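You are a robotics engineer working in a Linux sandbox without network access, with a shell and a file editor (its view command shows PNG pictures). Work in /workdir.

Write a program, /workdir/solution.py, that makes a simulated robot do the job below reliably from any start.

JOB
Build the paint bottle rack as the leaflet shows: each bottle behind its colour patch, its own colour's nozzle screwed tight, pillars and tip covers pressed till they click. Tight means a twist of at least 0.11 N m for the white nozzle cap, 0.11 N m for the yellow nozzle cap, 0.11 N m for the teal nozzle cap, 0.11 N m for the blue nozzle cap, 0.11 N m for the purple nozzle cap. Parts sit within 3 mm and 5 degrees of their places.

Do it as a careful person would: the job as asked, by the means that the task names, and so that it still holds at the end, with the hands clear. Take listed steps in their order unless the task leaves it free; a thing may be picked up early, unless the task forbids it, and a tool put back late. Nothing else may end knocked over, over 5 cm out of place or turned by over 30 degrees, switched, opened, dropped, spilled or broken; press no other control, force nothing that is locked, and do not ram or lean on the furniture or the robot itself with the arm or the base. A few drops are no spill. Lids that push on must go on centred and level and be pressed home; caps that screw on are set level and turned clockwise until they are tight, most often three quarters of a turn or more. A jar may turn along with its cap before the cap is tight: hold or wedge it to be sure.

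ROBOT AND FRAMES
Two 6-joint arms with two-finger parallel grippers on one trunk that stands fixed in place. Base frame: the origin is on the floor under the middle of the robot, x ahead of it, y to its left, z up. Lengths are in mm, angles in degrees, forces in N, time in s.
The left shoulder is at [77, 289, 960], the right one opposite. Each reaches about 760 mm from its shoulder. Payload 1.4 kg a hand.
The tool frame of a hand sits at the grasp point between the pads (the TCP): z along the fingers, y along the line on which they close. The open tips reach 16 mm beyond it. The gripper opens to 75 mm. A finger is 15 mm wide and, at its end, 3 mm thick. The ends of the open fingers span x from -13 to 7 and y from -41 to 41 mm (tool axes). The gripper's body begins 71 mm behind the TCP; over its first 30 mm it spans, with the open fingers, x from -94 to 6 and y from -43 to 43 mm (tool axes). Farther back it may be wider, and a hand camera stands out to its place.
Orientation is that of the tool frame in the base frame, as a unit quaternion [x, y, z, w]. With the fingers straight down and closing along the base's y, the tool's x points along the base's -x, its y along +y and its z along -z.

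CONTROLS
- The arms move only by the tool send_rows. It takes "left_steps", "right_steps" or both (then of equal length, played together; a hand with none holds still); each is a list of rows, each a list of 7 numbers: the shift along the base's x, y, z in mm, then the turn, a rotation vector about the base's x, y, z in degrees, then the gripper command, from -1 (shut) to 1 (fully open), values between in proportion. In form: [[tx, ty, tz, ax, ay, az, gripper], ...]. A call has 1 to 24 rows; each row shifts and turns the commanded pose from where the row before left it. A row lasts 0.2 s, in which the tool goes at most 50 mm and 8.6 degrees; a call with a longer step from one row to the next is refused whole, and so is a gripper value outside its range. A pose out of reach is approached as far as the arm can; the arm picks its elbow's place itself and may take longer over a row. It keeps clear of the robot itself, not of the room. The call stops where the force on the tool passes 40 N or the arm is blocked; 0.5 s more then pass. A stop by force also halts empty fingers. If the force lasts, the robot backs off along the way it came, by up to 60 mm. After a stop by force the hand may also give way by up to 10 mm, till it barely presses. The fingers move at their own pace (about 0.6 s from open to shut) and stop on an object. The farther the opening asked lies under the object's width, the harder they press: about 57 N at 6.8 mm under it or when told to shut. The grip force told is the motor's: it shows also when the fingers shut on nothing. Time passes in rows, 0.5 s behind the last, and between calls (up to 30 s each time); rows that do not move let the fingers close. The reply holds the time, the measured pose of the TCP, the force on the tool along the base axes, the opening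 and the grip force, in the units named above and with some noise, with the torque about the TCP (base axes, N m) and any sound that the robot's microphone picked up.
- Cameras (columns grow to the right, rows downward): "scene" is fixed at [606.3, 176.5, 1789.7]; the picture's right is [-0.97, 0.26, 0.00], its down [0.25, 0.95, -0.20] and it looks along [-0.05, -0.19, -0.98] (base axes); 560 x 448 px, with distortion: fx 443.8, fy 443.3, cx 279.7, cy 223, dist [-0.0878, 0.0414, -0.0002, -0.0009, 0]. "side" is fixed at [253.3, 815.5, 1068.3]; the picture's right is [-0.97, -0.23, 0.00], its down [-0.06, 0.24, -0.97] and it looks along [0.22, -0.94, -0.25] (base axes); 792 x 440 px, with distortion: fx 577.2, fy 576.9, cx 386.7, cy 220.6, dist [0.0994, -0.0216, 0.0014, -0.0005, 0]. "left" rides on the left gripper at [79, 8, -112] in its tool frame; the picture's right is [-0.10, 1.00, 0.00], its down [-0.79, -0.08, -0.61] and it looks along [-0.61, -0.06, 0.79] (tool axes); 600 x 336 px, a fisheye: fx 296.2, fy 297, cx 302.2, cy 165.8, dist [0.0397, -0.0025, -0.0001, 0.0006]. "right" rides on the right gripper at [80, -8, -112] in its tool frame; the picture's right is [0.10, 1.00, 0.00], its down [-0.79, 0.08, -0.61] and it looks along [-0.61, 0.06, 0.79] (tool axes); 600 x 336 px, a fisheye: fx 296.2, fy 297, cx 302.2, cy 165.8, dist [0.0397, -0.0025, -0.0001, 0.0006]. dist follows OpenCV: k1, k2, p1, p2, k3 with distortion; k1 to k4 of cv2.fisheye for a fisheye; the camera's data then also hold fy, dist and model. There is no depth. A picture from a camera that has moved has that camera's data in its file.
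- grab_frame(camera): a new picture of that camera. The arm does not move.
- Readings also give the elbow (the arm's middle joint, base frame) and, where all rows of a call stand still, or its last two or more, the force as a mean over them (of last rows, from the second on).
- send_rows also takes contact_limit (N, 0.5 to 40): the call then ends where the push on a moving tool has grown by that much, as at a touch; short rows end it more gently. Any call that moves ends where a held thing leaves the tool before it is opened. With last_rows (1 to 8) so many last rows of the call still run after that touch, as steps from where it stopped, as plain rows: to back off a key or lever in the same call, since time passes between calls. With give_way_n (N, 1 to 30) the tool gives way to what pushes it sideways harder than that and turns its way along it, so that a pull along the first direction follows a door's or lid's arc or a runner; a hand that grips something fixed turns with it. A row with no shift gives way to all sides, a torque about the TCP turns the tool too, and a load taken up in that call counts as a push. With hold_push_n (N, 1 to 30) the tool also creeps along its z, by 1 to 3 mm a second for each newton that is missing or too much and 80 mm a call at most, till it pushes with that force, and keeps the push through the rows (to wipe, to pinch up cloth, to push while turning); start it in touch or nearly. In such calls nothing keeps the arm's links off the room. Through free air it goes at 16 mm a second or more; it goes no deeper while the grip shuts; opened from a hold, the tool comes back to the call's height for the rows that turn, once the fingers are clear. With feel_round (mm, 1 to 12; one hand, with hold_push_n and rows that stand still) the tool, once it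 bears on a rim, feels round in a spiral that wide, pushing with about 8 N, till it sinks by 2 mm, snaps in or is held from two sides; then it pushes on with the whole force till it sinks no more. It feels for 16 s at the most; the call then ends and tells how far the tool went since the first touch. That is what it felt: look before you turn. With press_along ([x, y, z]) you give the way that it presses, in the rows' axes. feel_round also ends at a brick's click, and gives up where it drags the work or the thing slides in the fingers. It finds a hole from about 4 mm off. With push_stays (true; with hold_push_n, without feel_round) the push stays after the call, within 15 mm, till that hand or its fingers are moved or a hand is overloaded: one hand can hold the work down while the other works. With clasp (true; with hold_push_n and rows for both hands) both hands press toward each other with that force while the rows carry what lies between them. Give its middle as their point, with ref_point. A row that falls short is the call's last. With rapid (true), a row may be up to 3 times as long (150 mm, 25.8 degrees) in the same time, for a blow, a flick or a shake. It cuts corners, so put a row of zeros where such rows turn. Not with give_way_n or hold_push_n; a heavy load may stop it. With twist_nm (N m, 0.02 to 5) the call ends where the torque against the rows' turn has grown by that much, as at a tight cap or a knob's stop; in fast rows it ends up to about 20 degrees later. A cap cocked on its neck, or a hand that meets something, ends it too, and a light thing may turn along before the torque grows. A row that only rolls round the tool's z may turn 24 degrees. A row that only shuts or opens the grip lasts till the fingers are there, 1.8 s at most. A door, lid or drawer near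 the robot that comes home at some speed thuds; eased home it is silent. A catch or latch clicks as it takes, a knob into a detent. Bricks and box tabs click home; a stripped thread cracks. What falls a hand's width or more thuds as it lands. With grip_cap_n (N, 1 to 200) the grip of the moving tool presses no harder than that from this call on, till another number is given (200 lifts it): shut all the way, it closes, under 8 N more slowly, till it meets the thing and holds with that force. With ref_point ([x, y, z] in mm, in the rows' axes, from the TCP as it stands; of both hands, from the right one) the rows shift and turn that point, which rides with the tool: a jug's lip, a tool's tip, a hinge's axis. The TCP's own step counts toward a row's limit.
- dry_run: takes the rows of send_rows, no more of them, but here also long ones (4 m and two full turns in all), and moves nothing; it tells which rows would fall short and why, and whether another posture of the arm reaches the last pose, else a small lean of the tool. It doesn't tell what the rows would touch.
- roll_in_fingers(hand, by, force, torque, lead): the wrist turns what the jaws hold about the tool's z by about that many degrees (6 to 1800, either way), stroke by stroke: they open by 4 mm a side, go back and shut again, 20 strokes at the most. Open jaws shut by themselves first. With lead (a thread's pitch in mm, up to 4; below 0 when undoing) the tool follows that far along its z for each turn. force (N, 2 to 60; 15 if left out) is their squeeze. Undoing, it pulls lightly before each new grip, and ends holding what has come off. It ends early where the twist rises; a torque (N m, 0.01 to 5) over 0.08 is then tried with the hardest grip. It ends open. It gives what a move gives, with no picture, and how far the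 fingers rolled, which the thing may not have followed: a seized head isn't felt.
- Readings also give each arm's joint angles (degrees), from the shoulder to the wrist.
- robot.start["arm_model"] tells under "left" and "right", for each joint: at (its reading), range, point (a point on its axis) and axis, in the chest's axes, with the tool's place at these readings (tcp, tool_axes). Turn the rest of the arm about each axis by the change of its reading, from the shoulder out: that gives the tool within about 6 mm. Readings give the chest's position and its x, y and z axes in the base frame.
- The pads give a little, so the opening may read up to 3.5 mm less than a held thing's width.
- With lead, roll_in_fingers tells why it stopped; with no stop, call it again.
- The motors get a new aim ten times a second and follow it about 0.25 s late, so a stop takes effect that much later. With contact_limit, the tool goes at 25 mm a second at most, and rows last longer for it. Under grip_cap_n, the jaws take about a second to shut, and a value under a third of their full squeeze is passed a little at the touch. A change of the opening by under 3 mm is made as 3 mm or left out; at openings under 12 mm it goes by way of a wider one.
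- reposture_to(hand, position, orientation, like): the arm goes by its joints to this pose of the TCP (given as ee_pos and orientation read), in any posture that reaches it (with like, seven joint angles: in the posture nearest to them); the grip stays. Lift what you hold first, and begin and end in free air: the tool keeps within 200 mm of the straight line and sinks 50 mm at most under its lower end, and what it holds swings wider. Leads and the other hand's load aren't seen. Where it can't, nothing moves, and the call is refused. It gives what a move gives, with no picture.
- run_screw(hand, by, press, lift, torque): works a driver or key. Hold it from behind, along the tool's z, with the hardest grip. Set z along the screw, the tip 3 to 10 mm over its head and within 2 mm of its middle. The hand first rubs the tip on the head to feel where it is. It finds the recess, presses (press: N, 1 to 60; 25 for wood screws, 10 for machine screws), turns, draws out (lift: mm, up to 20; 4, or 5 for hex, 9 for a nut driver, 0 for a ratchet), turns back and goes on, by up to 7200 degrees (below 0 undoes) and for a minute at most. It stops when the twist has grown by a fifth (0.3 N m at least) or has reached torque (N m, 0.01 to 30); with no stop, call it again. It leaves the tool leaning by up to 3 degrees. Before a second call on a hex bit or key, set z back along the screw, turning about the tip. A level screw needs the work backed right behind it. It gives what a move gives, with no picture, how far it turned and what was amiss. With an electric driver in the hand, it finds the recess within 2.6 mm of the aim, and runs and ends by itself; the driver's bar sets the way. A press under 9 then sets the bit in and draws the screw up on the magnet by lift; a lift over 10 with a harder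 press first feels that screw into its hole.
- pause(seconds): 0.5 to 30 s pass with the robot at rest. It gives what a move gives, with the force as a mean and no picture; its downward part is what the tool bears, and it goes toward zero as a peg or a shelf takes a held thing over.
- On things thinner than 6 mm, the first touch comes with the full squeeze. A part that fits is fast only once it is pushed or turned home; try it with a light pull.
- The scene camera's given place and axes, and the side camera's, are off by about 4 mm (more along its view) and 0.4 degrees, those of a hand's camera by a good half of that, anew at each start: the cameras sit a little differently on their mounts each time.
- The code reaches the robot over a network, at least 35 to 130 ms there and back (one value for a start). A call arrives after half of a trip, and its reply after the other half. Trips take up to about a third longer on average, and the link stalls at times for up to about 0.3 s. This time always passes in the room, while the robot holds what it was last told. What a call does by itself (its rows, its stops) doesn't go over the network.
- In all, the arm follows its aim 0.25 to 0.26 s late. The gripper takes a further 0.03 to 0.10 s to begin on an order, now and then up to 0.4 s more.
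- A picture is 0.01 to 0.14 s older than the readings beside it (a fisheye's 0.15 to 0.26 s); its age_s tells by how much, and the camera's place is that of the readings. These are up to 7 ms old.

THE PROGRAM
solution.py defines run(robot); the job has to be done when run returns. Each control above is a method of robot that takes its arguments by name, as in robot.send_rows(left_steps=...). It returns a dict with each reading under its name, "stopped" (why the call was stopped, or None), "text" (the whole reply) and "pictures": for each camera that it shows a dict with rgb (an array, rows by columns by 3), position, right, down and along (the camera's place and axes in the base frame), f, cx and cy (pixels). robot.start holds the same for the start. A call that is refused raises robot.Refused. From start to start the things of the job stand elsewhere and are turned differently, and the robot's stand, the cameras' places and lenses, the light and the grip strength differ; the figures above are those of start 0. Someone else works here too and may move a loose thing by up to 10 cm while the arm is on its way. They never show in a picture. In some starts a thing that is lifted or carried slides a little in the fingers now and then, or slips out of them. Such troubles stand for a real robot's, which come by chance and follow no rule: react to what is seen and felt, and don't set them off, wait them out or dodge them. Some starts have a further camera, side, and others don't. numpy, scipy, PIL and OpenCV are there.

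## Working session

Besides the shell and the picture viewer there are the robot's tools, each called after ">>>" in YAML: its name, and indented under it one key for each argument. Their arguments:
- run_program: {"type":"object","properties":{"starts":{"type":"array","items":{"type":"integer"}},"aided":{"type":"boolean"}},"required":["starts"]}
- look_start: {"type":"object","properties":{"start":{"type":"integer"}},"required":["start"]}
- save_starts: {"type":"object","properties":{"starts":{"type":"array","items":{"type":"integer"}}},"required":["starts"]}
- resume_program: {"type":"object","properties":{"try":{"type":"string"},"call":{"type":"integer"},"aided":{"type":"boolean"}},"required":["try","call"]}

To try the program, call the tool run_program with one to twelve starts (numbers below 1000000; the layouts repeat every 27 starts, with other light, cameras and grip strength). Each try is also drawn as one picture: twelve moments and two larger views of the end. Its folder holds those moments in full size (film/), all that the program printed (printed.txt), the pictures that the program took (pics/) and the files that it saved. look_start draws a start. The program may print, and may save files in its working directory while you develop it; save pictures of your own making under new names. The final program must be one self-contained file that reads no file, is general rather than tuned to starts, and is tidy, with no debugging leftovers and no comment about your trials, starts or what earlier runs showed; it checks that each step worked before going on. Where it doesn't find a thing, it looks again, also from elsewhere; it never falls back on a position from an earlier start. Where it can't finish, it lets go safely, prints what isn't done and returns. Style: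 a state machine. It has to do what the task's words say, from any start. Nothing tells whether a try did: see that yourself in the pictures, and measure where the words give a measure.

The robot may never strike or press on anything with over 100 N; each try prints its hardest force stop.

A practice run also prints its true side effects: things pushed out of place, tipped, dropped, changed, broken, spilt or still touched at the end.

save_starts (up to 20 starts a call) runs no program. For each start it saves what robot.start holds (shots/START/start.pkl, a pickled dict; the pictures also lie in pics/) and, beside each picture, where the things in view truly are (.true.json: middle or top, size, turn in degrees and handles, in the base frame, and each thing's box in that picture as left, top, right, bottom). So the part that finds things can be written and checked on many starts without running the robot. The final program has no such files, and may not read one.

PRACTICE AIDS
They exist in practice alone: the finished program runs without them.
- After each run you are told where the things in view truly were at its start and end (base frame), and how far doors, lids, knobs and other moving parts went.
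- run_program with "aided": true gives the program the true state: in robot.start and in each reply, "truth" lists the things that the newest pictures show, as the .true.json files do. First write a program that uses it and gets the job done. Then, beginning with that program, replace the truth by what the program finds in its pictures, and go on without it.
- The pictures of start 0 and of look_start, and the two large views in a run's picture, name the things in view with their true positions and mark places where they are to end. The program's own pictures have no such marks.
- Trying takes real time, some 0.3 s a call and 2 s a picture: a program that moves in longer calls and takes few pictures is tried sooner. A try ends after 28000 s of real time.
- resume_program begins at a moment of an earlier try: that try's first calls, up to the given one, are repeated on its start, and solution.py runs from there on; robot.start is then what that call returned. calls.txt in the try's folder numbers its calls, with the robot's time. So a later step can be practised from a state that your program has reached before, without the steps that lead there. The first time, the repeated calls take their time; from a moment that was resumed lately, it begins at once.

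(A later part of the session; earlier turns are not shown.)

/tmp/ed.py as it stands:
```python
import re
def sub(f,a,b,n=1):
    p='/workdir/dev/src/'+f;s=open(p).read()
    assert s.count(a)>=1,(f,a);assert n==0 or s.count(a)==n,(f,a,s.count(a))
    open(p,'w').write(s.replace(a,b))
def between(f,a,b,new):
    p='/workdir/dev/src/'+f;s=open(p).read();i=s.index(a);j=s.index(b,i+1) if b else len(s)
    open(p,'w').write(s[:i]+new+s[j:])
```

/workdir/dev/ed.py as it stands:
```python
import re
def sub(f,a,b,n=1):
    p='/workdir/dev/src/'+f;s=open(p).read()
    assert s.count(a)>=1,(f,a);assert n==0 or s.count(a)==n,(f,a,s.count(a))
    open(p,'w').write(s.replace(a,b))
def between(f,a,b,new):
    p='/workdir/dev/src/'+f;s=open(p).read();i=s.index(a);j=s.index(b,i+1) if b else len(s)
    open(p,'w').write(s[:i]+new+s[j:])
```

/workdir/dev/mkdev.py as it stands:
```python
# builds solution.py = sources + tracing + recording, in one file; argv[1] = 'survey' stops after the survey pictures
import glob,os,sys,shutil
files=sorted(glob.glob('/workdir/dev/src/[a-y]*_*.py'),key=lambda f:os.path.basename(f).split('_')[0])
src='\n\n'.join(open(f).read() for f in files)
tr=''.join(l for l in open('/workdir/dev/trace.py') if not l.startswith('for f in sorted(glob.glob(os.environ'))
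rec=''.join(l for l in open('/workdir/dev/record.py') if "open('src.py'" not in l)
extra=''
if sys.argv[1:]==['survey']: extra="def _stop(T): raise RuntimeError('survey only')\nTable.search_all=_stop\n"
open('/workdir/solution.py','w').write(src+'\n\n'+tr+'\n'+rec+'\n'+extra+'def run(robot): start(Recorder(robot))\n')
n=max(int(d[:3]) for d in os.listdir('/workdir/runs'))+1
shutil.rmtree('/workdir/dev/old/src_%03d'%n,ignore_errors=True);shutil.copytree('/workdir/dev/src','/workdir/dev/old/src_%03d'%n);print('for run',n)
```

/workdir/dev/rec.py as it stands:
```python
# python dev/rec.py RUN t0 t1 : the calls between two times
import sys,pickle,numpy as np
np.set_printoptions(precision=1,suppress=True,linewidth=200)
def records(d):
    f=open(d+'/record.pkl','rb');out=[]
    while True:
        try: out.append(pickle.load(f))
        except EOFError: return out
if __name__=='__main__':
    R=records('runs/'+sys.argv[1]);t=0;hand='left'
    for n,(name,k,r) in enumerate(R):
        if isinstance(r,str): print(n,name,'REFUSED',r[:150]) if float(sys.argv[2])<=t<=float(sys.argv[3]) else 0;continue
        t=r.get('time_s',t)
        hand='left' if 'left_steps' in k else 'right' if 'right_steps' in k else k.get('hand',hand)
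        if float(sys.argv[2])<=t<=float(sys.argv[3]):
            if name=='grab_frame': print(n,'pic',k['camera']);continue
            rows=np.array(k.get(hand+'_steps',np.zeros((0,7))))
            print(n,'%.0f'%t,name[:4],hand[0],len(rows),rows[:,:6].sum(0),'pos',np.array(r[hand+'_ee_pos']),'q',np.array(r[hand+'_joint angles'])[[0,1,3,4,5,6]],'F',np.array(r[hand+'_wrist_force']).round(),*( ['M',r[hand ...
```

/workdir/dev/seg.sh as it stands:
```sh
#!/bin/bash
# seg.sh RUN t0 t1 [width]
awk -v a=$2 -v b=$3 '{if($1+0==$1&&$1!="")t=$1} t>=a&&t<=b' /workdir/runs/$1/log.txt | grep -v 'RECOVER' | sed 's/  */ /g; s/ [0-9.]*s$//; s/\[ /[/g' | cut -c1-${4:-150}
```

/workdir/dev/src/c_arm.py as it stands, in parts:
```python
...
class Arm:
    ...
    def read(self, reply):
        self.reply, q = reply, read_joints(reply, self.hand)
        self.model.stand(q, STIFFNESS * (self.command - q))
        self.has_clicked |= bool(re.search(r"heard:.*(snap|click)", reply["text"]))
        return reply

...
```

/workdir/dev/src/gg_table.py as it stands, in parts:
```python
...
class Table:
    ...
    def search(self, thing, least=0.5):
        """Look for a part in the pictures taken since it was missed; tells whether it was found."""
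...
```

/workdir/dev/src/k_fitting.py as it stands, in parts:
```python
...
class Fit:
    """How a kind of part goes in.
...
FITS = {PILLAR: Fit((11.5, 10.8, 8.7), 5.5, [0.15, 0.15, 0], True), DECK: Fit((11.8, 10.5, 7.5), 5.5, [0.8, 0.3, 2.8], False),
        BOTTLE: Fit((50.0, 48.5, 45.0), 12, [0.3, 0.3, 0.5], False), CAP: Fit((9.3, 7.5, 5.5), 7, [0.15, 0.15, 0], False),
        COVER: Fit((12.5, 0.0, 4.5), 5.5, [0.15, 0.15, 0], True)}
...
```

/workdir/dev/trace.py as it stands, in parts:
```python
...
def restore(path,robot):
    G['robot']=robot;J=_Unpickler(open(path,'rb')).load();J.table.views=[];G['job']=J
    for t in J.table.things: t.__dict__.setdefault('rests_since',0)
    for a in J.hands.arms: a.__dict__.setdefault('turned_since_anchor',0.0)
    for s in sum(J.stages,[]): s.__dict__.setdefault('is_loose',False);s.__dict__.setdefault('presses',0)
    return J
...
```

View /workdir/dev/v/m.png

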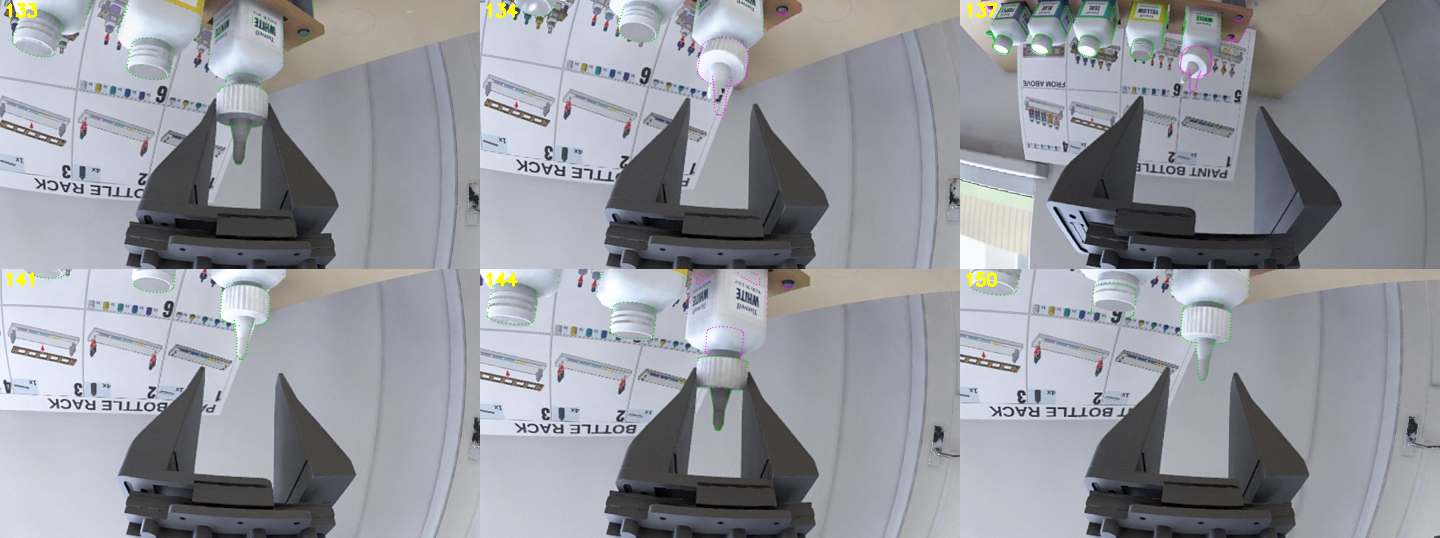

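```bash
cd /workdir && cat > dev/u3.py <<'EOF'
import sys,re,glob
out=[]
for d in sorted(sum([glob.glob('/workdir/runs/%s_*'%r) for r in sys.argv[2:]],[])):
    L=open(d+'/log.txt').read().splitlines()[:3000];kind=sys.argv[1]
    for i,l in enumerate(L):
        if re.search(r' FIT .*'+kind,l):
            j=i+1
            while j<len(L) and not re.search(r' (CHECK|TROUBLE) ',L[j]): j+=1
            seg=L[i:j];num=lambda s:[float(x) for x in re.search(r'\[([^\]]*)\]',s).group(1).split()]
            offs=[num(s) for s in seg if 'see_load' in s];pr=[num(s) for s in seg if ' press ' in s];tries=sum(' press 3 ' in s for s in seg)
            sit=next((s for s in L[j:j+8] if ' sits ' in s),'none none none')
            if offs and pr: out.append((offs[-1][2],pr[-1][2],tries,d[-12:],l.split()[0],l.split()[2],sit.split()[2],'TROUBLE' in L[j] if j<len(L) else ''))
out.sort(reverse=True)
for o in out[:22]: print(o)
import collections
print(len(out),sorted(collections.Counter(o[2] for o in out).items()))
EOF
python dev/u3.py cap 033 037 038 039
```

```text
(10.6, 10.8, 8, '038_start151', '2212', 'white', 'none', True)
(5.3, 5.2, 3, '039_start155', '1067', 'white', 'None', False)
(3.7, 2.3, 1, '038_start151', '1447', 'teal', 'True', False)
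(3.1, 1.7, 1, '038_start145', '1763', 'blue', 'True', False)
(3.1, 1.4, 1, '037_start135', '1675', 'teal', 'True', False)
(2.7, 1.5, 1, '039_start159', '955', 'white', 'True', False)
(2.5, 3.0, 1, '/033_start58', '1874', 'purple', 'True', False)
(2.4, 2.1, 1, '/033_start68', '1533', 'teal', 'True', False)
(2.4, 1.8, 2, '038_start145', '1996', 'purple', 'True', False)
(2.2, 2.4, 1, '/033_start77', '1874', 'teal', 'True', False)
(2.2, 2.2, 1, '038_start151', '1951', 'purple', 'True', False)
(2.2, 1.7, 1, '039_start159', '1328', 'blue', 'True', False)
(2.1, 2.5, 1, '038_start146', '1679', 'yellow', 'True', False)
(2.1, 1.6, 1, '/033_start68', '1146', 'white', 'True', False)
(2.0, 2.2, 1, '037_start142', '2022', 'yellow', 'True', False)
(2.0, 2.2, 1, '/033_start77', '1073', 'blue', 'True', False)
(2.0, 1.9, 1, '038_start146', '2037', 'teal', 'True', False)
(2.0, 1.8, 2, '037_start142', '1709', 'purple', 'True', False)
(2.0, 1.8, 1, '039_start159', '1131', 'yellow', 'True', False)
(2.0, 1.6, 1, '038_start145', '1494', 'teal', 'True', False)
(1.9, 2.4, 1, '/033_start55', '1172', 'yellow', 'True', False)
(1.9, 2.3, 1, '037_start142', '1467', 'blue', 'True', False)
119 [(1, 95), (2, 7), (3, 15), (7, 1), (8, 1)]
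```

```bash
cd /workdir && cat > /tmp/e.py <<'EOF'
exec(open('/workdir/dev/ed.py').read())
sub('k_fitting.py','CAP: Fit((9.3, 7.5, 5.5)','CAP: Fit((9.3, 7.5, 4.5)')
EOF
python /tmp/e.py; sed -i "s/    for s in sum(J.stages,\[\]): s.__dict__.setdefault('is_loose',False)/    J.__dict__.setdefault('rounds',0)\n&/" dev/trace.py; python dev/build.py && python dev/mkdev.py
```

```text
unused local J in motion
unused local poses in drive
unused local opening in finger_points
unused local thick in finger_points
unused local x in finger_points
unused local elbow in link_balls
unused local opening in hand_hulls
unused local side in hand_hulls
unused local spots in likeness
unused local poses in likeness
unused local shape in crispness
unused local poses in crispness
unused local reach in edges_at
unused local pose in solids
unused local kind in of
unused local colour in of
unused local hull in free_spots
unused local rest in guesses
unused local offsets in guesses
unused local x in guesses
unused local y in guesses
unused local number in views_since
unused local inward in stations
unused local solids in __init__
unused local tips in __init__
unused local arms in stops_at
unused local spot in stops_at
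unused local roomy in stops_at
unused local bottles in __init__
unused local caps in __init__
unused local covers in __init__
unused local kind in genexpr
unused: ['nudged', 'toward']
foreign attrs: ['Refused', 'grab_frame', 'pause', 'reposture_to', 'send_rows', 'start']
2374 lines, longest 145
for run 40
```

>>> run_program:
  starts: [157,160,144,161,163,166]

```text
start 157: the program ran to its end; ended at 2974 s after 1983 calls; force stops 0; side effects: none; picture: runs/040_start157/film.png
truly, at the start (base frame, mm): rack deck middle [442.0, -85.0, 738.0], turned -88.0 degrees; white square bottle middle [409.0, 161.0, 774.0], turned -87.0 degrees; yellow square bottle middle [531.0, 155.0, 774.0], turned -59.0 degrees; teal square bottle middle [407.0, 224.0, 774.0], turned -89.0 degrees; blue square bottle middle [614.0, 189.0, 774.0], turned -59.0 degrees; purple square bottle middle [491.0, 235.0, 774.0], turned -96.0 degrees; rack pillar middle [537.0, 67.0, 729.0], turned 9.0 degrees; rack pillar middle [531.0, -27.0, 729.0], turned -51.0 degrees; rack pillar middle [533.0, -153.0, 729.0], turned -128.0 degrees; rack pillar middle [533.0, -233.0, 729.0], turned -32.0 degrees; white nozzle cap middle [749.0, -377.0, 735.0], turned -43.0 degrees; white tip cover middle [497.0, -294.0, 729.0], turned -115.0 degrees; yellow nozzle cap middle [408.0, -421.0, 735.0], turned -175.0 degrees; yellow tip cover middle [583.0, -420.0, 729.0], turned -105.0 degrees; teal nozzle cap middle [562.0, -310.0, 735.0], turned -46.0 degrees; teal tip cover middle [491.0, -425.0, 729.0], turned -72.0 degrees
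truly, at the end (base frame, mm): rack deck middle [639.0, -80.0, 788.0], turned -90.0 degrees; white square bottle middle [639.0, 40.0, 796.0], turned -90.0 degrees; yellow square bottle middle [639.0, -20.0, 796.0], turned -90.0 degrees; teal square bottle middle [640.0, -80.0, 796.0], turned -180.0 degrees; blue square bottle middle [640.0, -140.0, 796.0], turned -180.0 degrees; purple square bottle middle [639.0, -199.0, 796.0], turned 180.0 degrees; rack pillar middle [621.0, 81.0, 769.0], turned -167.0 degrees; rack pillar middle [622.0, -241.0, 769.0], turned -148.0 degrees; rack pillar middle [658.0, -241.0, 769.0], turned -111.0 degrees; rack pillar middle [657.0, 81.0, 769.0], turned -161.0 degrees; white nozzle cap middle [639.0, 40.0, 859.0], turned -38.0 degrees; white tip cover middle [639.0, 40.0, 877.0], turned -85.0 degrees; yellow nozzle cap middle [639.0, -20.0, 859.0], turned -14.0 degrees; yellow tip cover middle [639.0, -20.0, 877.0], turned -66.0 degrees; teal nozzle cap middle [640.0, -80.0, 859.0], turned -41.0 degrees; teal tip cover middle [640.0, -80.0, 877.0], turned -37.0 degrees

start 160: the program ran to its end; ended at 2463 s after 1653 calls; force stops 0; side effects: none; picture: runs/040_start160/film.png
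truly, at the start (base frame, mm): rack deck middle [379.0, -105.0, 738.0], turned -90.0 degrees; white square bottle middle [395.0, 154.0, 774.0], turned -107.0 degrees; yellow square bottle middle [487.0, 128.0, 774.0], turned 103.0 degrees; teal square bottle middle [377.0, 230.0, 774.0], turned -71.0 degrees; blue square bottle middle [566.0, 213.0, 774.0], turned -97.0 degrees; purple square bottle middle [463.0, 197.0, 774.0], turned -88.0 degrees; rack pillar middle [461.0, -46.0, 747.0], turned -96.0 degrees; rack pillar middle [473.0, 57.0, 729.0], turned -98.0 degrees; rack pillar middle [475.0, -199.0, 729.0], turned 174.0 degrees; rack pillar middle [463.0, -249.0, 729.0], turned -1.0 degrees; white nozzle cap middle [498.0, -302.0, 735.0], turned 146.0 degrees; white tip cover middle [646.0, -390.0, 729.0], turned -64.0 degrees; yellow nozzle cap middle [416.0, -322.0, 741.0], turned -92.0 degrees; yellow tip cover middle [527.0, -419.0, 729.0], turned -94.0 degrees; teal nozzle cap middle [455.0, -429.0, 735.0], turned 39.0 degrees; teal tip cover middle [554.0, -371.0, 729.0], turned -115.0 degrees
truly, at the end (base frame, mm): rack deck middle [590.0, -80.0, 788.0], turned -90.0 degrees; white square bottle middle [589.0, 40.0, 796.0], turned -90.0 degrees; yellow square bottle middle [590.0, -20.0, 796.0], turned 90.0 degrees; teal square bottle middle [590.0, -81.0, 796.0], turned -90.0 degrees; blue square bottle middle [590.0, -140.0, 796.0], turned -180.0 degrees; purple square bottle middle [591.0, -201.0, 796.0], turned -180.0 degrees; rack pillar middle [607.0, 81.0, 769.0], turned -41.0 degrees; rack pillar middle [608.0, -241.0, 769.0], turned -108.0 degrees; rack pillar middle [572.0, -241.0, 769.0], turned -96.0 degrees; rack pillar middle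 [571.0, 81.0, 769.0], turned -128.0 degrees; white nozzle cap middle [589.0, 40.0, 859.0], turned -11.0 degrees; white tip cover middle [589.0, 40.0, 877.0], turned -29.0 degrees; yellow nozzle cap middle [590.0, -20.0, 859.0], turned 116.0 degrees; yellow tip cover middle [590.0, -20.0, 877.0], turned -47.0 degrees; teal nozzle cap middle [590.0, -81.0, 859.0], turned 25.0 degrees; teal tip cover middle [590.0, -81.0, 877.0], turned -77.0 degrees

start 144: the program ran to its end; ended at 2370 s after 1578 calls; force stops 0; side effects: none; picture: runs/040_start144/film.png
truly, at the start (base frame, mm): rack deck middle [390.0, 59.0, 738.0], turned -89.0 degrees; white square bottle middle [372.0, 301.0, 774.0], turned -5.0 degrees; yellow square bottle middle [602.0, 378.0, 774.0], turned -123.0 degrees; teal square bottle middle [456.0, 321.0, 774.0], turned -81.0 degrees; blue square bottle middle [582.0, 303.0, 774.0], turned -88.0 degrees; purple square bottle middle [522.0, 293.0, 774.0], turned -81.0 degrees; rack pillar middle [486.0, 190.0, 729.0], turned -108.0 degrees; rack pillar middle [464.0, 86.0, 729.0], turned 64.0 degrees; rack pillar middle [479.0, 10.0, 747.0], turned -102.0 degrees; rack pillar middle [467.0, -46.0, 729.0], turned 64.0 degrees; white nozzle cap middle [590.0, -170.0, 735.0], turned 40.0 degrees; white tip cover middle [415.0, -197.0, 729.0], turned -100.0 degrees; yellow nozzle cap middle [472.0, -180.0, 735.0], turned -1.0 degrees; yellow tip cover middle [481.0, -135.0, 727.0], turned 98.0 degrees; teal nozzle cap middle [682.0, -168.0, 735.0], turned 84.0 degrees; teal tip cover middle [417.0, -158.0, 729.0], turned -98.0 degrees
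truly, at the end (base frame, mm): rack deck middle [589.0, 71.0, 788.0], turned -90.0 degrees; white square bottle middle [590.0, 190.0, 796.0], turned 0.0 degrees; yellow square bottle middle [589.0, 130.0, 796.0], turned -90.0 degrees; teal square bottle middle [590.0, 71.0, 796.0], turned -90.0 degrees; blue square bottle middle [590.0, 11.0, 796.0], turned -90.0 degrees; purple square bottle middle [589.0, -48.0, 796.0], turned -89.0 degrees; rack pillar middle [608.0, -91.0, 769.0], turned -96.0 degrees; rack pillar middle [572.0, -91.0, 769.0], turned 145.0 degrees; rack pillar middle [608.0, 231.0, 769.0], turned -67.0 degrees; rack pillar middle [572.0, 231.0, 769.0], turned -144.0 degrees; white nozzle cap middle [590.0, 190.0, 859.0], turned 7.0 degrees; white tip cover middle [590.0, 190.0, 877.0], turned -65.0 degrees; yellow nozzle cap middle [589.0, 130.0, 859.0], turned 43.0 degrees; yellow tip cover middle [589.0, 130.0, 877.0], turned -136.0 degrees; teal nozzle cap middle [590.0, 71.0, 859.0], turned 45.0 degrees; teal tip cover middle [590.0, 71.0, 877.0], turned -73.0 degrees

start 161: the program ran to its end; ended at 2569 s after 1687 calls; force stops 0; side effects: none; picture: runs/040_start161/film.png
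truly, at the start (base frame, mm): rack deck middle [329.0, 60.0, 738.0], turned -90.0 degrees; white square bottle middle [357.0, 298.0, 774.0], turned -70.0 degrees; yellow square bottle middle [435.0, 312.0, 774.0], turned -116.0 degrees; teal square bottle middle [323.0, 382.0, 774.0], turned -82.0 degrees; blue square bottle middle [571.0, 359.0, 774.0], turned -115.0 degrees; purple square bottle middle [417.0, 387.0, 774.0], turned -107.0 degrees; rack pillar middle [414.0, 228.0, 729.0], turned -151.0 degrees; rack pillar middle [442.0, 126.0, 747.0], turned -95.0 degrees; rack pillar middle [424.0, 48.0, 729.0], turned -64.0 degrees; rack pillar middle [426.0, -69.0, 729.0], turned -128.0 degrees; white nozzle cap middle [390.0, -157.0, 735.0], turned -50.0 degrees; white tip cover middle [476.0, -190.0, 727.0], turned -139.0 degrees; yellow nozzle cap middle [775.0, -226.0, 735.0], turned 14.0 degrees; yellow tip cover middle [596.0, -159.0, 729.0], turned -91.0 degrees; teal nozzle cap middle [637.0, -269.0, 735.0], turned 58.0 degrees; teal tip cover middle [511.0, -272.0, 729.0], turned -95.0 degrees
truly, at the end (base frame, mm): rack deck middle [538.0, 69.0, 788.0], turned -90.0 degrees; white square bottle middle [538.0, 189.0, 796.0], turned -90.0 degrees; yellow square bottle middle [539.0, 129.0, 796.0], turned -90.0 degrees; teal square bottle middle [539.0, 70.0, 796.0], turned -90.0 degrees; blue square bottle middle [540.0, 9.0, 796.0], turned -90.0 degrees; purple square bottle middle [539.0, -51.0, 796.0], turned -90.0 degrees; rack pillar middle [522.0, -91.0, 769.0], turned -125.0 degrees; rack pillar middle [557.0, 231.0, 769.0], turned -70.0 degrees; rack pillar middle [558.0, -91.0, 769.0], turned 140.0 degrees; rack pillar middle [521.0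, 231.0, 769.0], turned -110.0 degrees; white nozzle cap middle [538.0, 189.0, 859.0], turned 51.0 degrees; white tip cover middle [538.0, 189.0, 877.0], turned -148.0 degrees; yellow nozzle cap middle [539.0, 129.0, 859.0], turned 28.0 degrees; yellow tip cover middle [539.0, 129.0, 877.0], turned -62.0 degrees; teal nozzle cap middle [539.0, 70.0, 859.0], turned 50.0 degrees; teal tip cover middle [539.0, 70.0, 877.0], turned -60.0 degrees

start 163: the program ran to its end; ended at 2289 s after 1662 calls; force stops 0; side effects: none; picture: runs/040_start163/film.png
truly, at the start (base frame, mm): rack deck middle [279.0, -17.0, 738.0], turned -91.0 degrees; white square bottle middle [269.0, 293.0, 774.0], turned -124.0 degrees; yellow square bottle middle [360.0, 334.0, 774.0], turned -119.0 degrees; teal square bottle middle [288.0, 365.0, 774.0], turned -70.0 degrees; blue square bottle middle [568.0, 346.0, 774.0], turned -67.0 degrees; purple square bottle middle [449.0, 396.0, 774.0], turned -153.0 degrees; rack pillar middle [367.0, 177.0, 729.0], turned -175.0 degrees; rack pillar middle [367.0, 118.0, 729.0], turned 33.0 degrees; rack pillar middle [373.0, -25.0, 729.0], turned 20.0 degrees; rack pillar middle [384.0, -114.0, 729.0], turned 105.0 degrees; white nozzle cap middle [549.0, -288.0, 735.0], turned -132.0 degrees; white tip cover middle [547.0, -206.0, 727.0], turned -75.0 degrees; yellow nozzle cap middle [491.0, -161.0, 735.0], turned -90.0 degrees; yellow tip cover middle [587.0, -169.0, 729.0], turned -89.0 degrees; teal nozzle cap middle [717.0, -188.0, 735.0], turned 9.0 degrees; teal tip cover middle [344.0, -117.0, 729.0], turned -76.0 degrees
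truly, at the end (base frame, mm): rack deck middle [489.0, 71.0, 788.0], turned -90.0 degrees; white square bottle middle [490.0, 190.0, 796.0], turned -180.0 degrees; yellow square bottle middle [490.0, 130.0, 796.0], turned -90.0 degrees; teal square bottle middle [490.0, 70.0, 796.0], turned 0.0 degrees; blue square bottle middle [490.0, 10.0, 796.0], turned -90.0 degrees; purple square bottle middle [490.0, -50.0, 796.0], turned -90.0 degrees; rack pillar middle [508.0, -91.0, 769.0], turned -142.0 degrees; rack pillar middle [472.0, -91.0, 769.0], turned 101.0 degrees; rack pillar middle [472.0, 231.0, 769.0], turned -124.0 degrees; rack pillar middle [508.0, 231.0, 769.0], turned -128.0 degrees; white nozzle cap middle [490.0, 190.0, 859.0], turned -30.0 degrees; white tip cover middle [490.0, 190.0, 877.0], turned -130.0 degrees; yellow nozzle cap middle [490.0, 130.0, 859.0], turned 47.0 degrees; yellow tip cover middle [490.0, 130.0, 877.0], turned -60.0 degrees; teal nozzle cap middle [490.0, 70.0, 859.0], turned 25.0 degrees; teal tip cover middle [490.0, 70.0, 877.0], turned -64.0 degrees

start 166: the program ran to its end; ended at 2253 s after 1531 calls; force stops 0; side effects: none; picture: runs/040_start166/film.png
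truly, at the start (base frame, mm): rack deck middle [289.0, -27.0, 738.0], turned -87.0 degrees; white square bottle middle [293.0, 188.0, 774.0], turned 87.0 degrees; yellow square bottle middle [382.0, 175.0, 774.0], turned -177.0 degrees; teal square bottle middle [317.0, 282.0, 774.0], turned 105.0 degrees; blue square bottle middle [530.0, 219.0, 774.0], turned -90.0 degrees; purple square bottle middle [446.0, 191.0, 774.0], turned -62.0 degrees; rack pillar middle [380.0, 77.0, 729.0], turned -55.0 degrees; rack pillar middle [397.0, -26.0, 747.0], turned -77.0 degrees; rack pillar middle [382.0, -113.0, 729.0], turned -33.0 degrees; rack pillar middle [391.0, -184.0, 747.0], turned -81.0 degrees; white nozzle cap middle [670.0, -298.0, 735.0], turned 8.0 degrees; white tip cover middle [543.0, -283.0, 729.0], turned -100.0 degrees; yellow nozzle cap middle [393.0, -259.0, 735.0], turned 87.0 degrees; yellow tip cover middle [446.0, -280.0, 729.0], turned -83.0 degrees; teal nozzle cap middle [485.0, -381.0, 735.0], turned -20.0 degrees; teal tip cover middle [319.0, -315.0, 729.0], turned -76.0 degrees
truly, at the end (base frame, mm): rack deck middle [489.0, -30.0, 788.0], turned -90.0 degrees; white square bottle middle [490.0, 90.0, 796.0], turned -180.0 degrees; yellow square bottle middle [490.0, 29.0, 796.0], turned -180.0 degrees; teal square bottle middle [489.0, -30.0, 796.0], turned -180.0 degrees; blue square bottle middle [489.0, -90.0, 796.0], turned -90.0 degrees; purple square bottle middle [490.0, -150.0, 796.0], turned -90.0 degrees; rack pillar middle [472.0, -191.0, 769.0], turned -179.0 degrees; rack pillar middle [507.0, 131.0, 769.0], turned -78.0 degrees; rack pillar middle [471.0, 131.0, 769.0], turned -141.0 degrees; rack pillar middle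 [508.0, -191.0, 769.0], turned -82.0 degrees; white nozzle cap middle [490.0, 90.0, 859.0], turned 26.0 degrees; white tip cover middle [490.0, 90.0, 877.0], turned -60.0 degrees; yellow nozzle cap middle [490.0, 29.0, 859.0], turned 30.0 degrees; yellow tip cover middle [490.0, 29.0, 877.0], turned -43.0 degrees; teal nozzle cap middle [489.0, -30.0, 859.0], turned 34.0 degrees; teal tip cover middle [489.0, -30.0, 877.0], turned -70.0 degrees
```

```bash
cd /workdir; cat > dev/sum.sh <<'EOF'
#!/bin/bash
for s in /workdir/runs/$1_*; do echo "== $(basename $s) clicks $(grep -c 'heard: snap' $s/log.txt) $(tail -1 $s/log.txt)"; grep "^[a-z_]*:\|Not done\|built\|Traceback\|PRESS_AGAIN\|MAKE_ROOM\|PUT_BACK" $s/log.txt | cut -c1-130 | head -${2:-14};  grep "heard" $s/log.txt | grep -v snap | head -5; done
EOF
chmod +x dev/sum.sh; dev/sum.sh 040
```

```text
== 040_start144 clicks 9  2370 END cpu 221
take: the blue cap is not as it was
take: the purple cover is not as it was
The rack is built.
== 040_start157 clicks 9  2974 END cpu 369
take: the yellow cover is not as it was
The rack is built.
== 040_start160 clicks 9  2463 END cpu 201
take: no room to take the purple bottle
take: the yellow cover is not as it was
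The rack is built.
== 040_start161 clicks 9  2569 END cpu 370
  519 PRESS_AGAIN pillar cpu 117 
take: the teal cap is not as it was
take: the teal cap is not as it was
take: the white cover is not as it was
take: the teal cover is not as it was
take: the blue cover is not as it was
fit: stopped in row 3 (right hand): the arm was blocked; the commanded pose is now the measured one
The rack is built.
== 040_start163 clicks 9  2289 END cpu 240
take: the pillar is not as it was
fit: no free way
  914 PUT_BACK purple bottle cpu 168 
The rack is built.
== 040_start166 clicks 9  2253 END cpu 225
take: the purple cover is not as it was
The rack is built.
```

View /workdir/runs/040_start160/film.png

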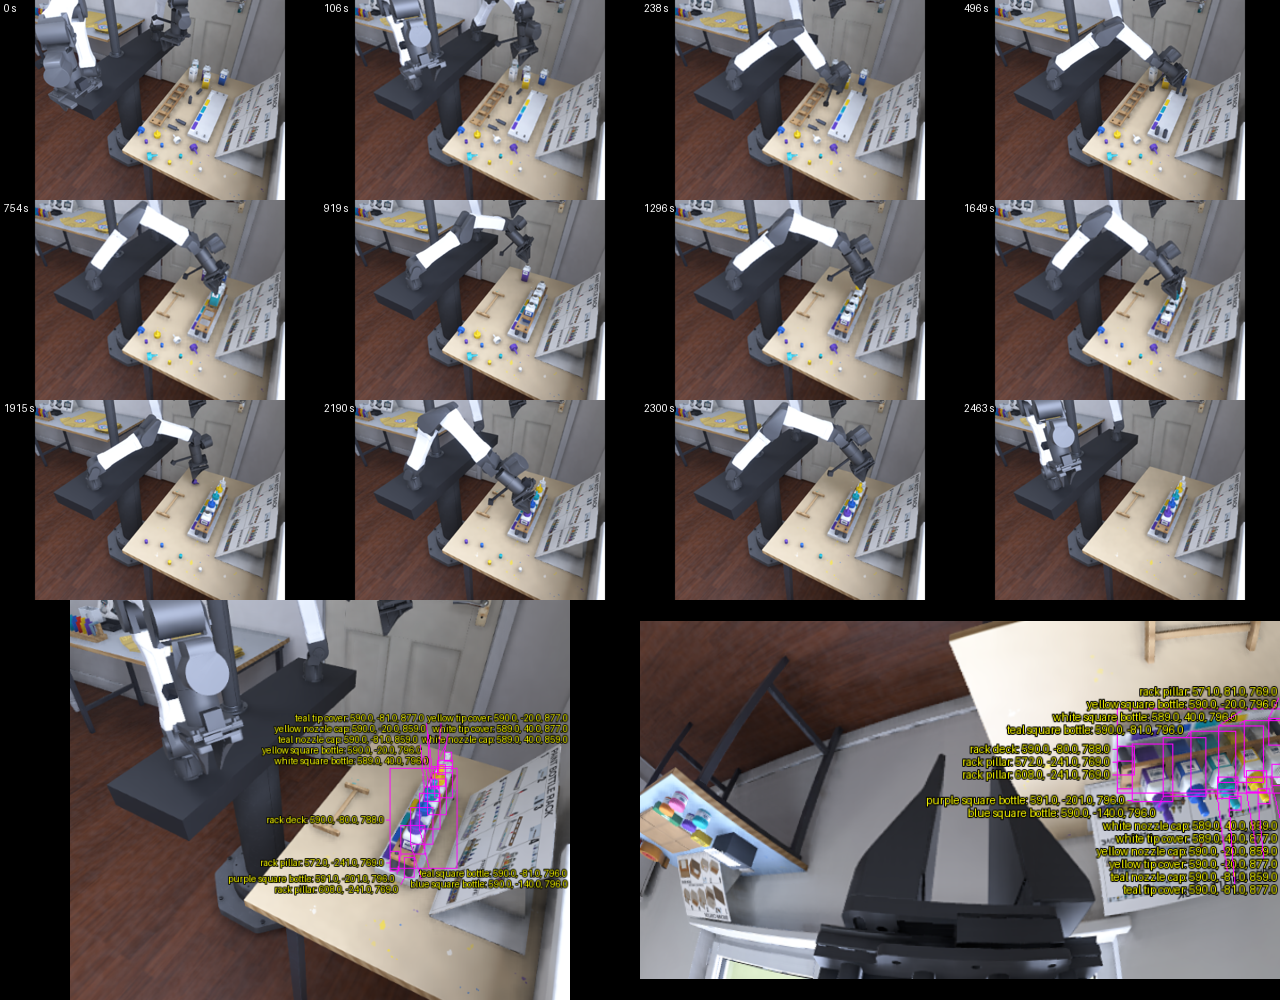

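```bash
cd /workdir && n=$(grep -n "^fit: stopped" runs/040_start161/log.txt | cut -d: -f1); sed -n $((n-28)),$((n+22))p runs/040_start161/log.txt | grep -v RECOVER | sed 's/  */ /g; s/ [0-9.]*s$//; s/\[ /[/g' | cut -c1-130; echo; dev/seg.sh 040_start163 885 915 150
```

```text
 2494 TAKE white cover cpu 368 
 2504 #268 seen 7 bas:110/114 [-0.1 0.7 0.5] pbot:L61/78 wcov:L40/58 [-0.1 -0.2 -0. ]
 2509 line_up [-7.4 -5.6 -12.1 -1.6 2.1 0.1]
 2511 lower [-1.5 -1.7 0.1 -0.6 0.6 0.1]
 2512 set_opening 0 -> 12.5 51.1N
 2514 #269 seen 7 bas:101/105 [-0.6 0.3 -0.3] wcov:? L21/23
 2514 FIT white cover cpu 368 
 2523 #270 seen 5 wcap:59/64 [-0.6 0.3 -0.1] wcov:25/39 [0.7 0.2 -0.5]
 2523 see_load off [-0.2 -4.7 30.6]
 2534 line_up [-0.1 -0.9 -8.5 0.2 -0.4 -0.4]
 2534 #271 seen 5 wcap:73/86 [0. 0.1 -0. ] wcov:29/40 [0.2 0.2 0. ]
 2534 see_load off [-0.2 0.1 21. ]
 2538 press 3 [-3.2 -2.2 1.3] F[2. 1.8 4.3]
 2538 #272 seen 6 wcap:L35/67 [-0.2 -0.3 -0.5] wcov:21/29 [0.2 0.3 0. ]
 2538 see_load off [-2.6 -2.8 1.8]
 2540 press 7.0 [-1.4 -0.9 1.2] F[0.4 1.4 8.4]
 2542 press 10.0 [-2.1 0. -0. ] F[1.2 1.7 11.3]
 2543 press 13.0 [-2.5 1.8 -0.2] F[0. -0.2 14.1]
 2545 read ['heard: snap', 'stopped in row 5 (right hand): the arm was blocked; the commanded pose is now the measured one']
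 2547 resync right
 2549 set_opening 22 -> 22.4 0.1N
 2551 read ['stopped in row 5 (right hand): the arm was blocked; the commanded pose is now the measured one']
 2553 resync right
 2555 read ['stopped in row 3 (right hand): the arm was blocked; the commanded pose is now the measured one']
 2557 resync right
 2558 read ['stopped in row 3 (right hand): the arm was blocked; the commanded pose is now the measured one']
 2560 resync right
 2560 TROUBLE at rows:409 < drive:428 < follow:470 < rise:505 < let_go:1952 < press_home:2116 < fit:2120 < fit:2318
fit: stopped in row 3 (right hand): the arm was blocked; the commanded pose is now the measured one
 2560 CHECK white cover cpu 369 
 2560 #273 seen 5 wcap:42/50 [-1.2 -0.1 0.2] wcov:36/40 [0.1 -0. -0.8]
 2560 sits True [0.1 -0. -0.8] tilt 0.2
 2560 LOOK_OVER white cover cpu 369 
 2560 #274 seen 10 bas:44/49 [-0. -0.2 0. ] bcov:L27/41
 2560 CHOOSE white cover cpu 370 ck1683
 2560 FINISH white cover cpu 370 
 2569 REPORT white cover cpu 370 
The rack is built.
 2569 END cpu 370

 885 press 4 [-2.6 1. 0.3] F[1.7 -1.1 3.8]
 886 set_opening 49 -> 48.9 0.2N
 890 CHECK blue bottle cpu 166 
 890 #114 seen 11 bbot:74/86 [-2.9 0.8 0.5] tbot:L75/106
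 890 sits True [-1.8 0.8 0.5] tilt 1.6
 890 LOOK_OVER blue bottle cpu 166 
 890 #115 seen 15 bas:69/70 [-0.2 0. 0. ] bbot:35/43 [0.4 0.1 -0.8]
 890 CHOOSE blue bottle cpu 166 ck648
 890 plan_leg purple bottle left 27/30 0/29 hold88 last=True cost 9 to [489. -52. 742.]
 890 TAKE purple bottle cpu 166 
 898 #116 seen 4 pbot:L77/103 [-0.2 -0.5 0.2]
 902 line_up [-4.7 -1.4 -10.8 0.1 0.9 -0.1]
 904 lower [-0.2 -0.6 0. 0.4 -0.6 -0.1]
 906 set_opening 0 -> 38.8 25.1N
 910 #117 seen 5 pbot:84/110 [1.3 0.9 -1. ] wbot:L28/29
 910 FIT purple bottle cpu 167 
 910 TROUBLE at route:1557 < travel:1794 < offer:2058 < enter:2078 < fit:2120 < fit:2318
fit: no free way
 914 PUT_BACK purple bottle cpu 168 
```

```bash
cd /workdir && python dev/rec.py 040_start161 2542 2570 | cut -c1-220 | head -50
```

```text
1667 2543 send r 5 [-17.7 -19.1 -32.1  -5.1   4.5   0.1] pos [504.5 193.6 906.2] q [ 48.   49.8  78.3 -19.   91.4   4.8] F [ 0. -0. 14.] 
1668 2545 send r 5 [-20.5 -23.  -31.2  -5.5   4.9   0. ] pos [506.6 190.8 916. ] q [ 47.9  48.6  79.6 -20.7  91.9   3.9] F [-5. -7.  0.] stopped in row 5 (right hand): the arm was blocked
1669 2546 paus r 0 [0. 0. 0. 0. 0. 0.] pos [506.7 191.4 916.4] q [ 47.9  48.6  79.5 -20.7  91.8   4. ] F [-6. -7.  1.] 
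1670 2547 repo r 0 [0. 0. 0. 0. 0. 0.] pos [507.9 191.1 917.9] q [ 47.9  48.6  79.4 -20.6  92.    3.8] F [1. 1. 0.] 
1671 2548 send r 1 [ 1.7  0.7  5.8  0.3 -0.6 -0.2] pos [508.3 190.6 918.3] q [ 47.8  48.5  79.4 -20.6  92.    3.8] F [ 0. -1. -1.] 
1672 2549 send r 1 [0. 0. 0. 0. 0. 0.] pos [508.  190.9 918.4] q [ 47.9  48.5  79.4 -20.6  92.    3.8] F [1. 0. 0.] 
1673 2551 send r 5 [ 0.7 -0.2 46.5  0.9 -0.8 -0. ] pos [508.8 189.8 945.3] q [ 47.7  46.1  77.2 -16.   91.9   3.8] F [-0. -1. -0.] stopped in row 5 (right hand): the arm was blocked
1674 2552 paus r 0 [0. 0. 0. 0. 0. 0.] pos [508.8 189.8 945.2] q [ 47.7  46.1  77.2 -16.   91.9   3.8] F [ 0.  0. -0.] 
1675 2553 repo r 0 [0. 0. 0. 0. 0. 0.] pos [508.9 189.7 945.1] q [ 47.7  46.1  77.2 -16.   91.9   3.8] F [2. 1. 1.] 
1676 2555 send r 3 [ 1.3  1.2 23.5  1.3 -1.1 -0.1] pos [509.2 189.6 945.6] q [ 47.7  46.1  77.1 -15.9  91.9   3.8] F [ 1. -1.  1.] stopped in row 3 (right hand): the arm was blocked
1677 2556 paus r 0 [0. 0. 0. 0. 0. 0.] pos [509.2 189.6 945.6] q [ 47.7  46.1  77.1 -15.9  91.9   3.8] F [1. 1. 0.] 
1678 2557 repo r 0 [0. 0. 0. 0. 0. 0.] pos [509.1 189.7 945.5] q [ 47.7  46.1  77.1 -16.   91.9   3.8] F [ 1.  0. -0.] 
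1679 2558 send r 3 [ 0.9  1.4 23.1  1.3 -1.1 -0.1] pos [508.7 189.6 945.4] q [ 47.7  46.1  77.1 -15.7  91.9   3.8] F [-1.  0.  0.] stopped in row 3 (right hand): the arm was blocked
1680 2560 paus r 0 [0. 0. 0. 0. 0. 0.] pos [508.7 189.6 945.3] q [ 47.7  46.1  77.1 -15.7  91.9   3.8] F [ 0.  1. -1.] 
1681 2560 repo r 0 [0. 0. 0. 0. 0. 0.] pos [508.7 189.6 945.2] q [ 47.7  46.1  77.1 -15.8  91.9   3.8] F [ 0. -0.  0.] 
1682 pic right
1683 pic scene
1684 2566 send r 22 [-254.8 -608.4   92.8  -12.7   47.7  -68.6] pos [ 255.6 -419.5 1031.3] q [-31.4 -18.7 108.5  68.2  89.   -3.8] F [-0.  1. -3.] 
1685 2567 repo r 0 [0. 0. 0. 0. 0. 0.] pos [ 255.3 -419.  1032.1] q [-31.4 -18.8 108.5  68.4  88.9  -3.9] F [ 2.  1. -3.] 
1686 2568 paus r 0 [0. 0. 0. 0. 0. 0.] pos [ 255.3 -419.  1032.2] q [-31.5 -18.8 108.5  68.4  88.9  -3.9] F [ 1.  1. -2.] 
1687 2569 paus r 0 [0. 0. 0. 0. 0. 0.] pos [ 255.3 -419.1 1032.4] q [-31.5 -18.9 108.4  68.4  88.9  -3.9] F [ 2.  1. -3.] 
```

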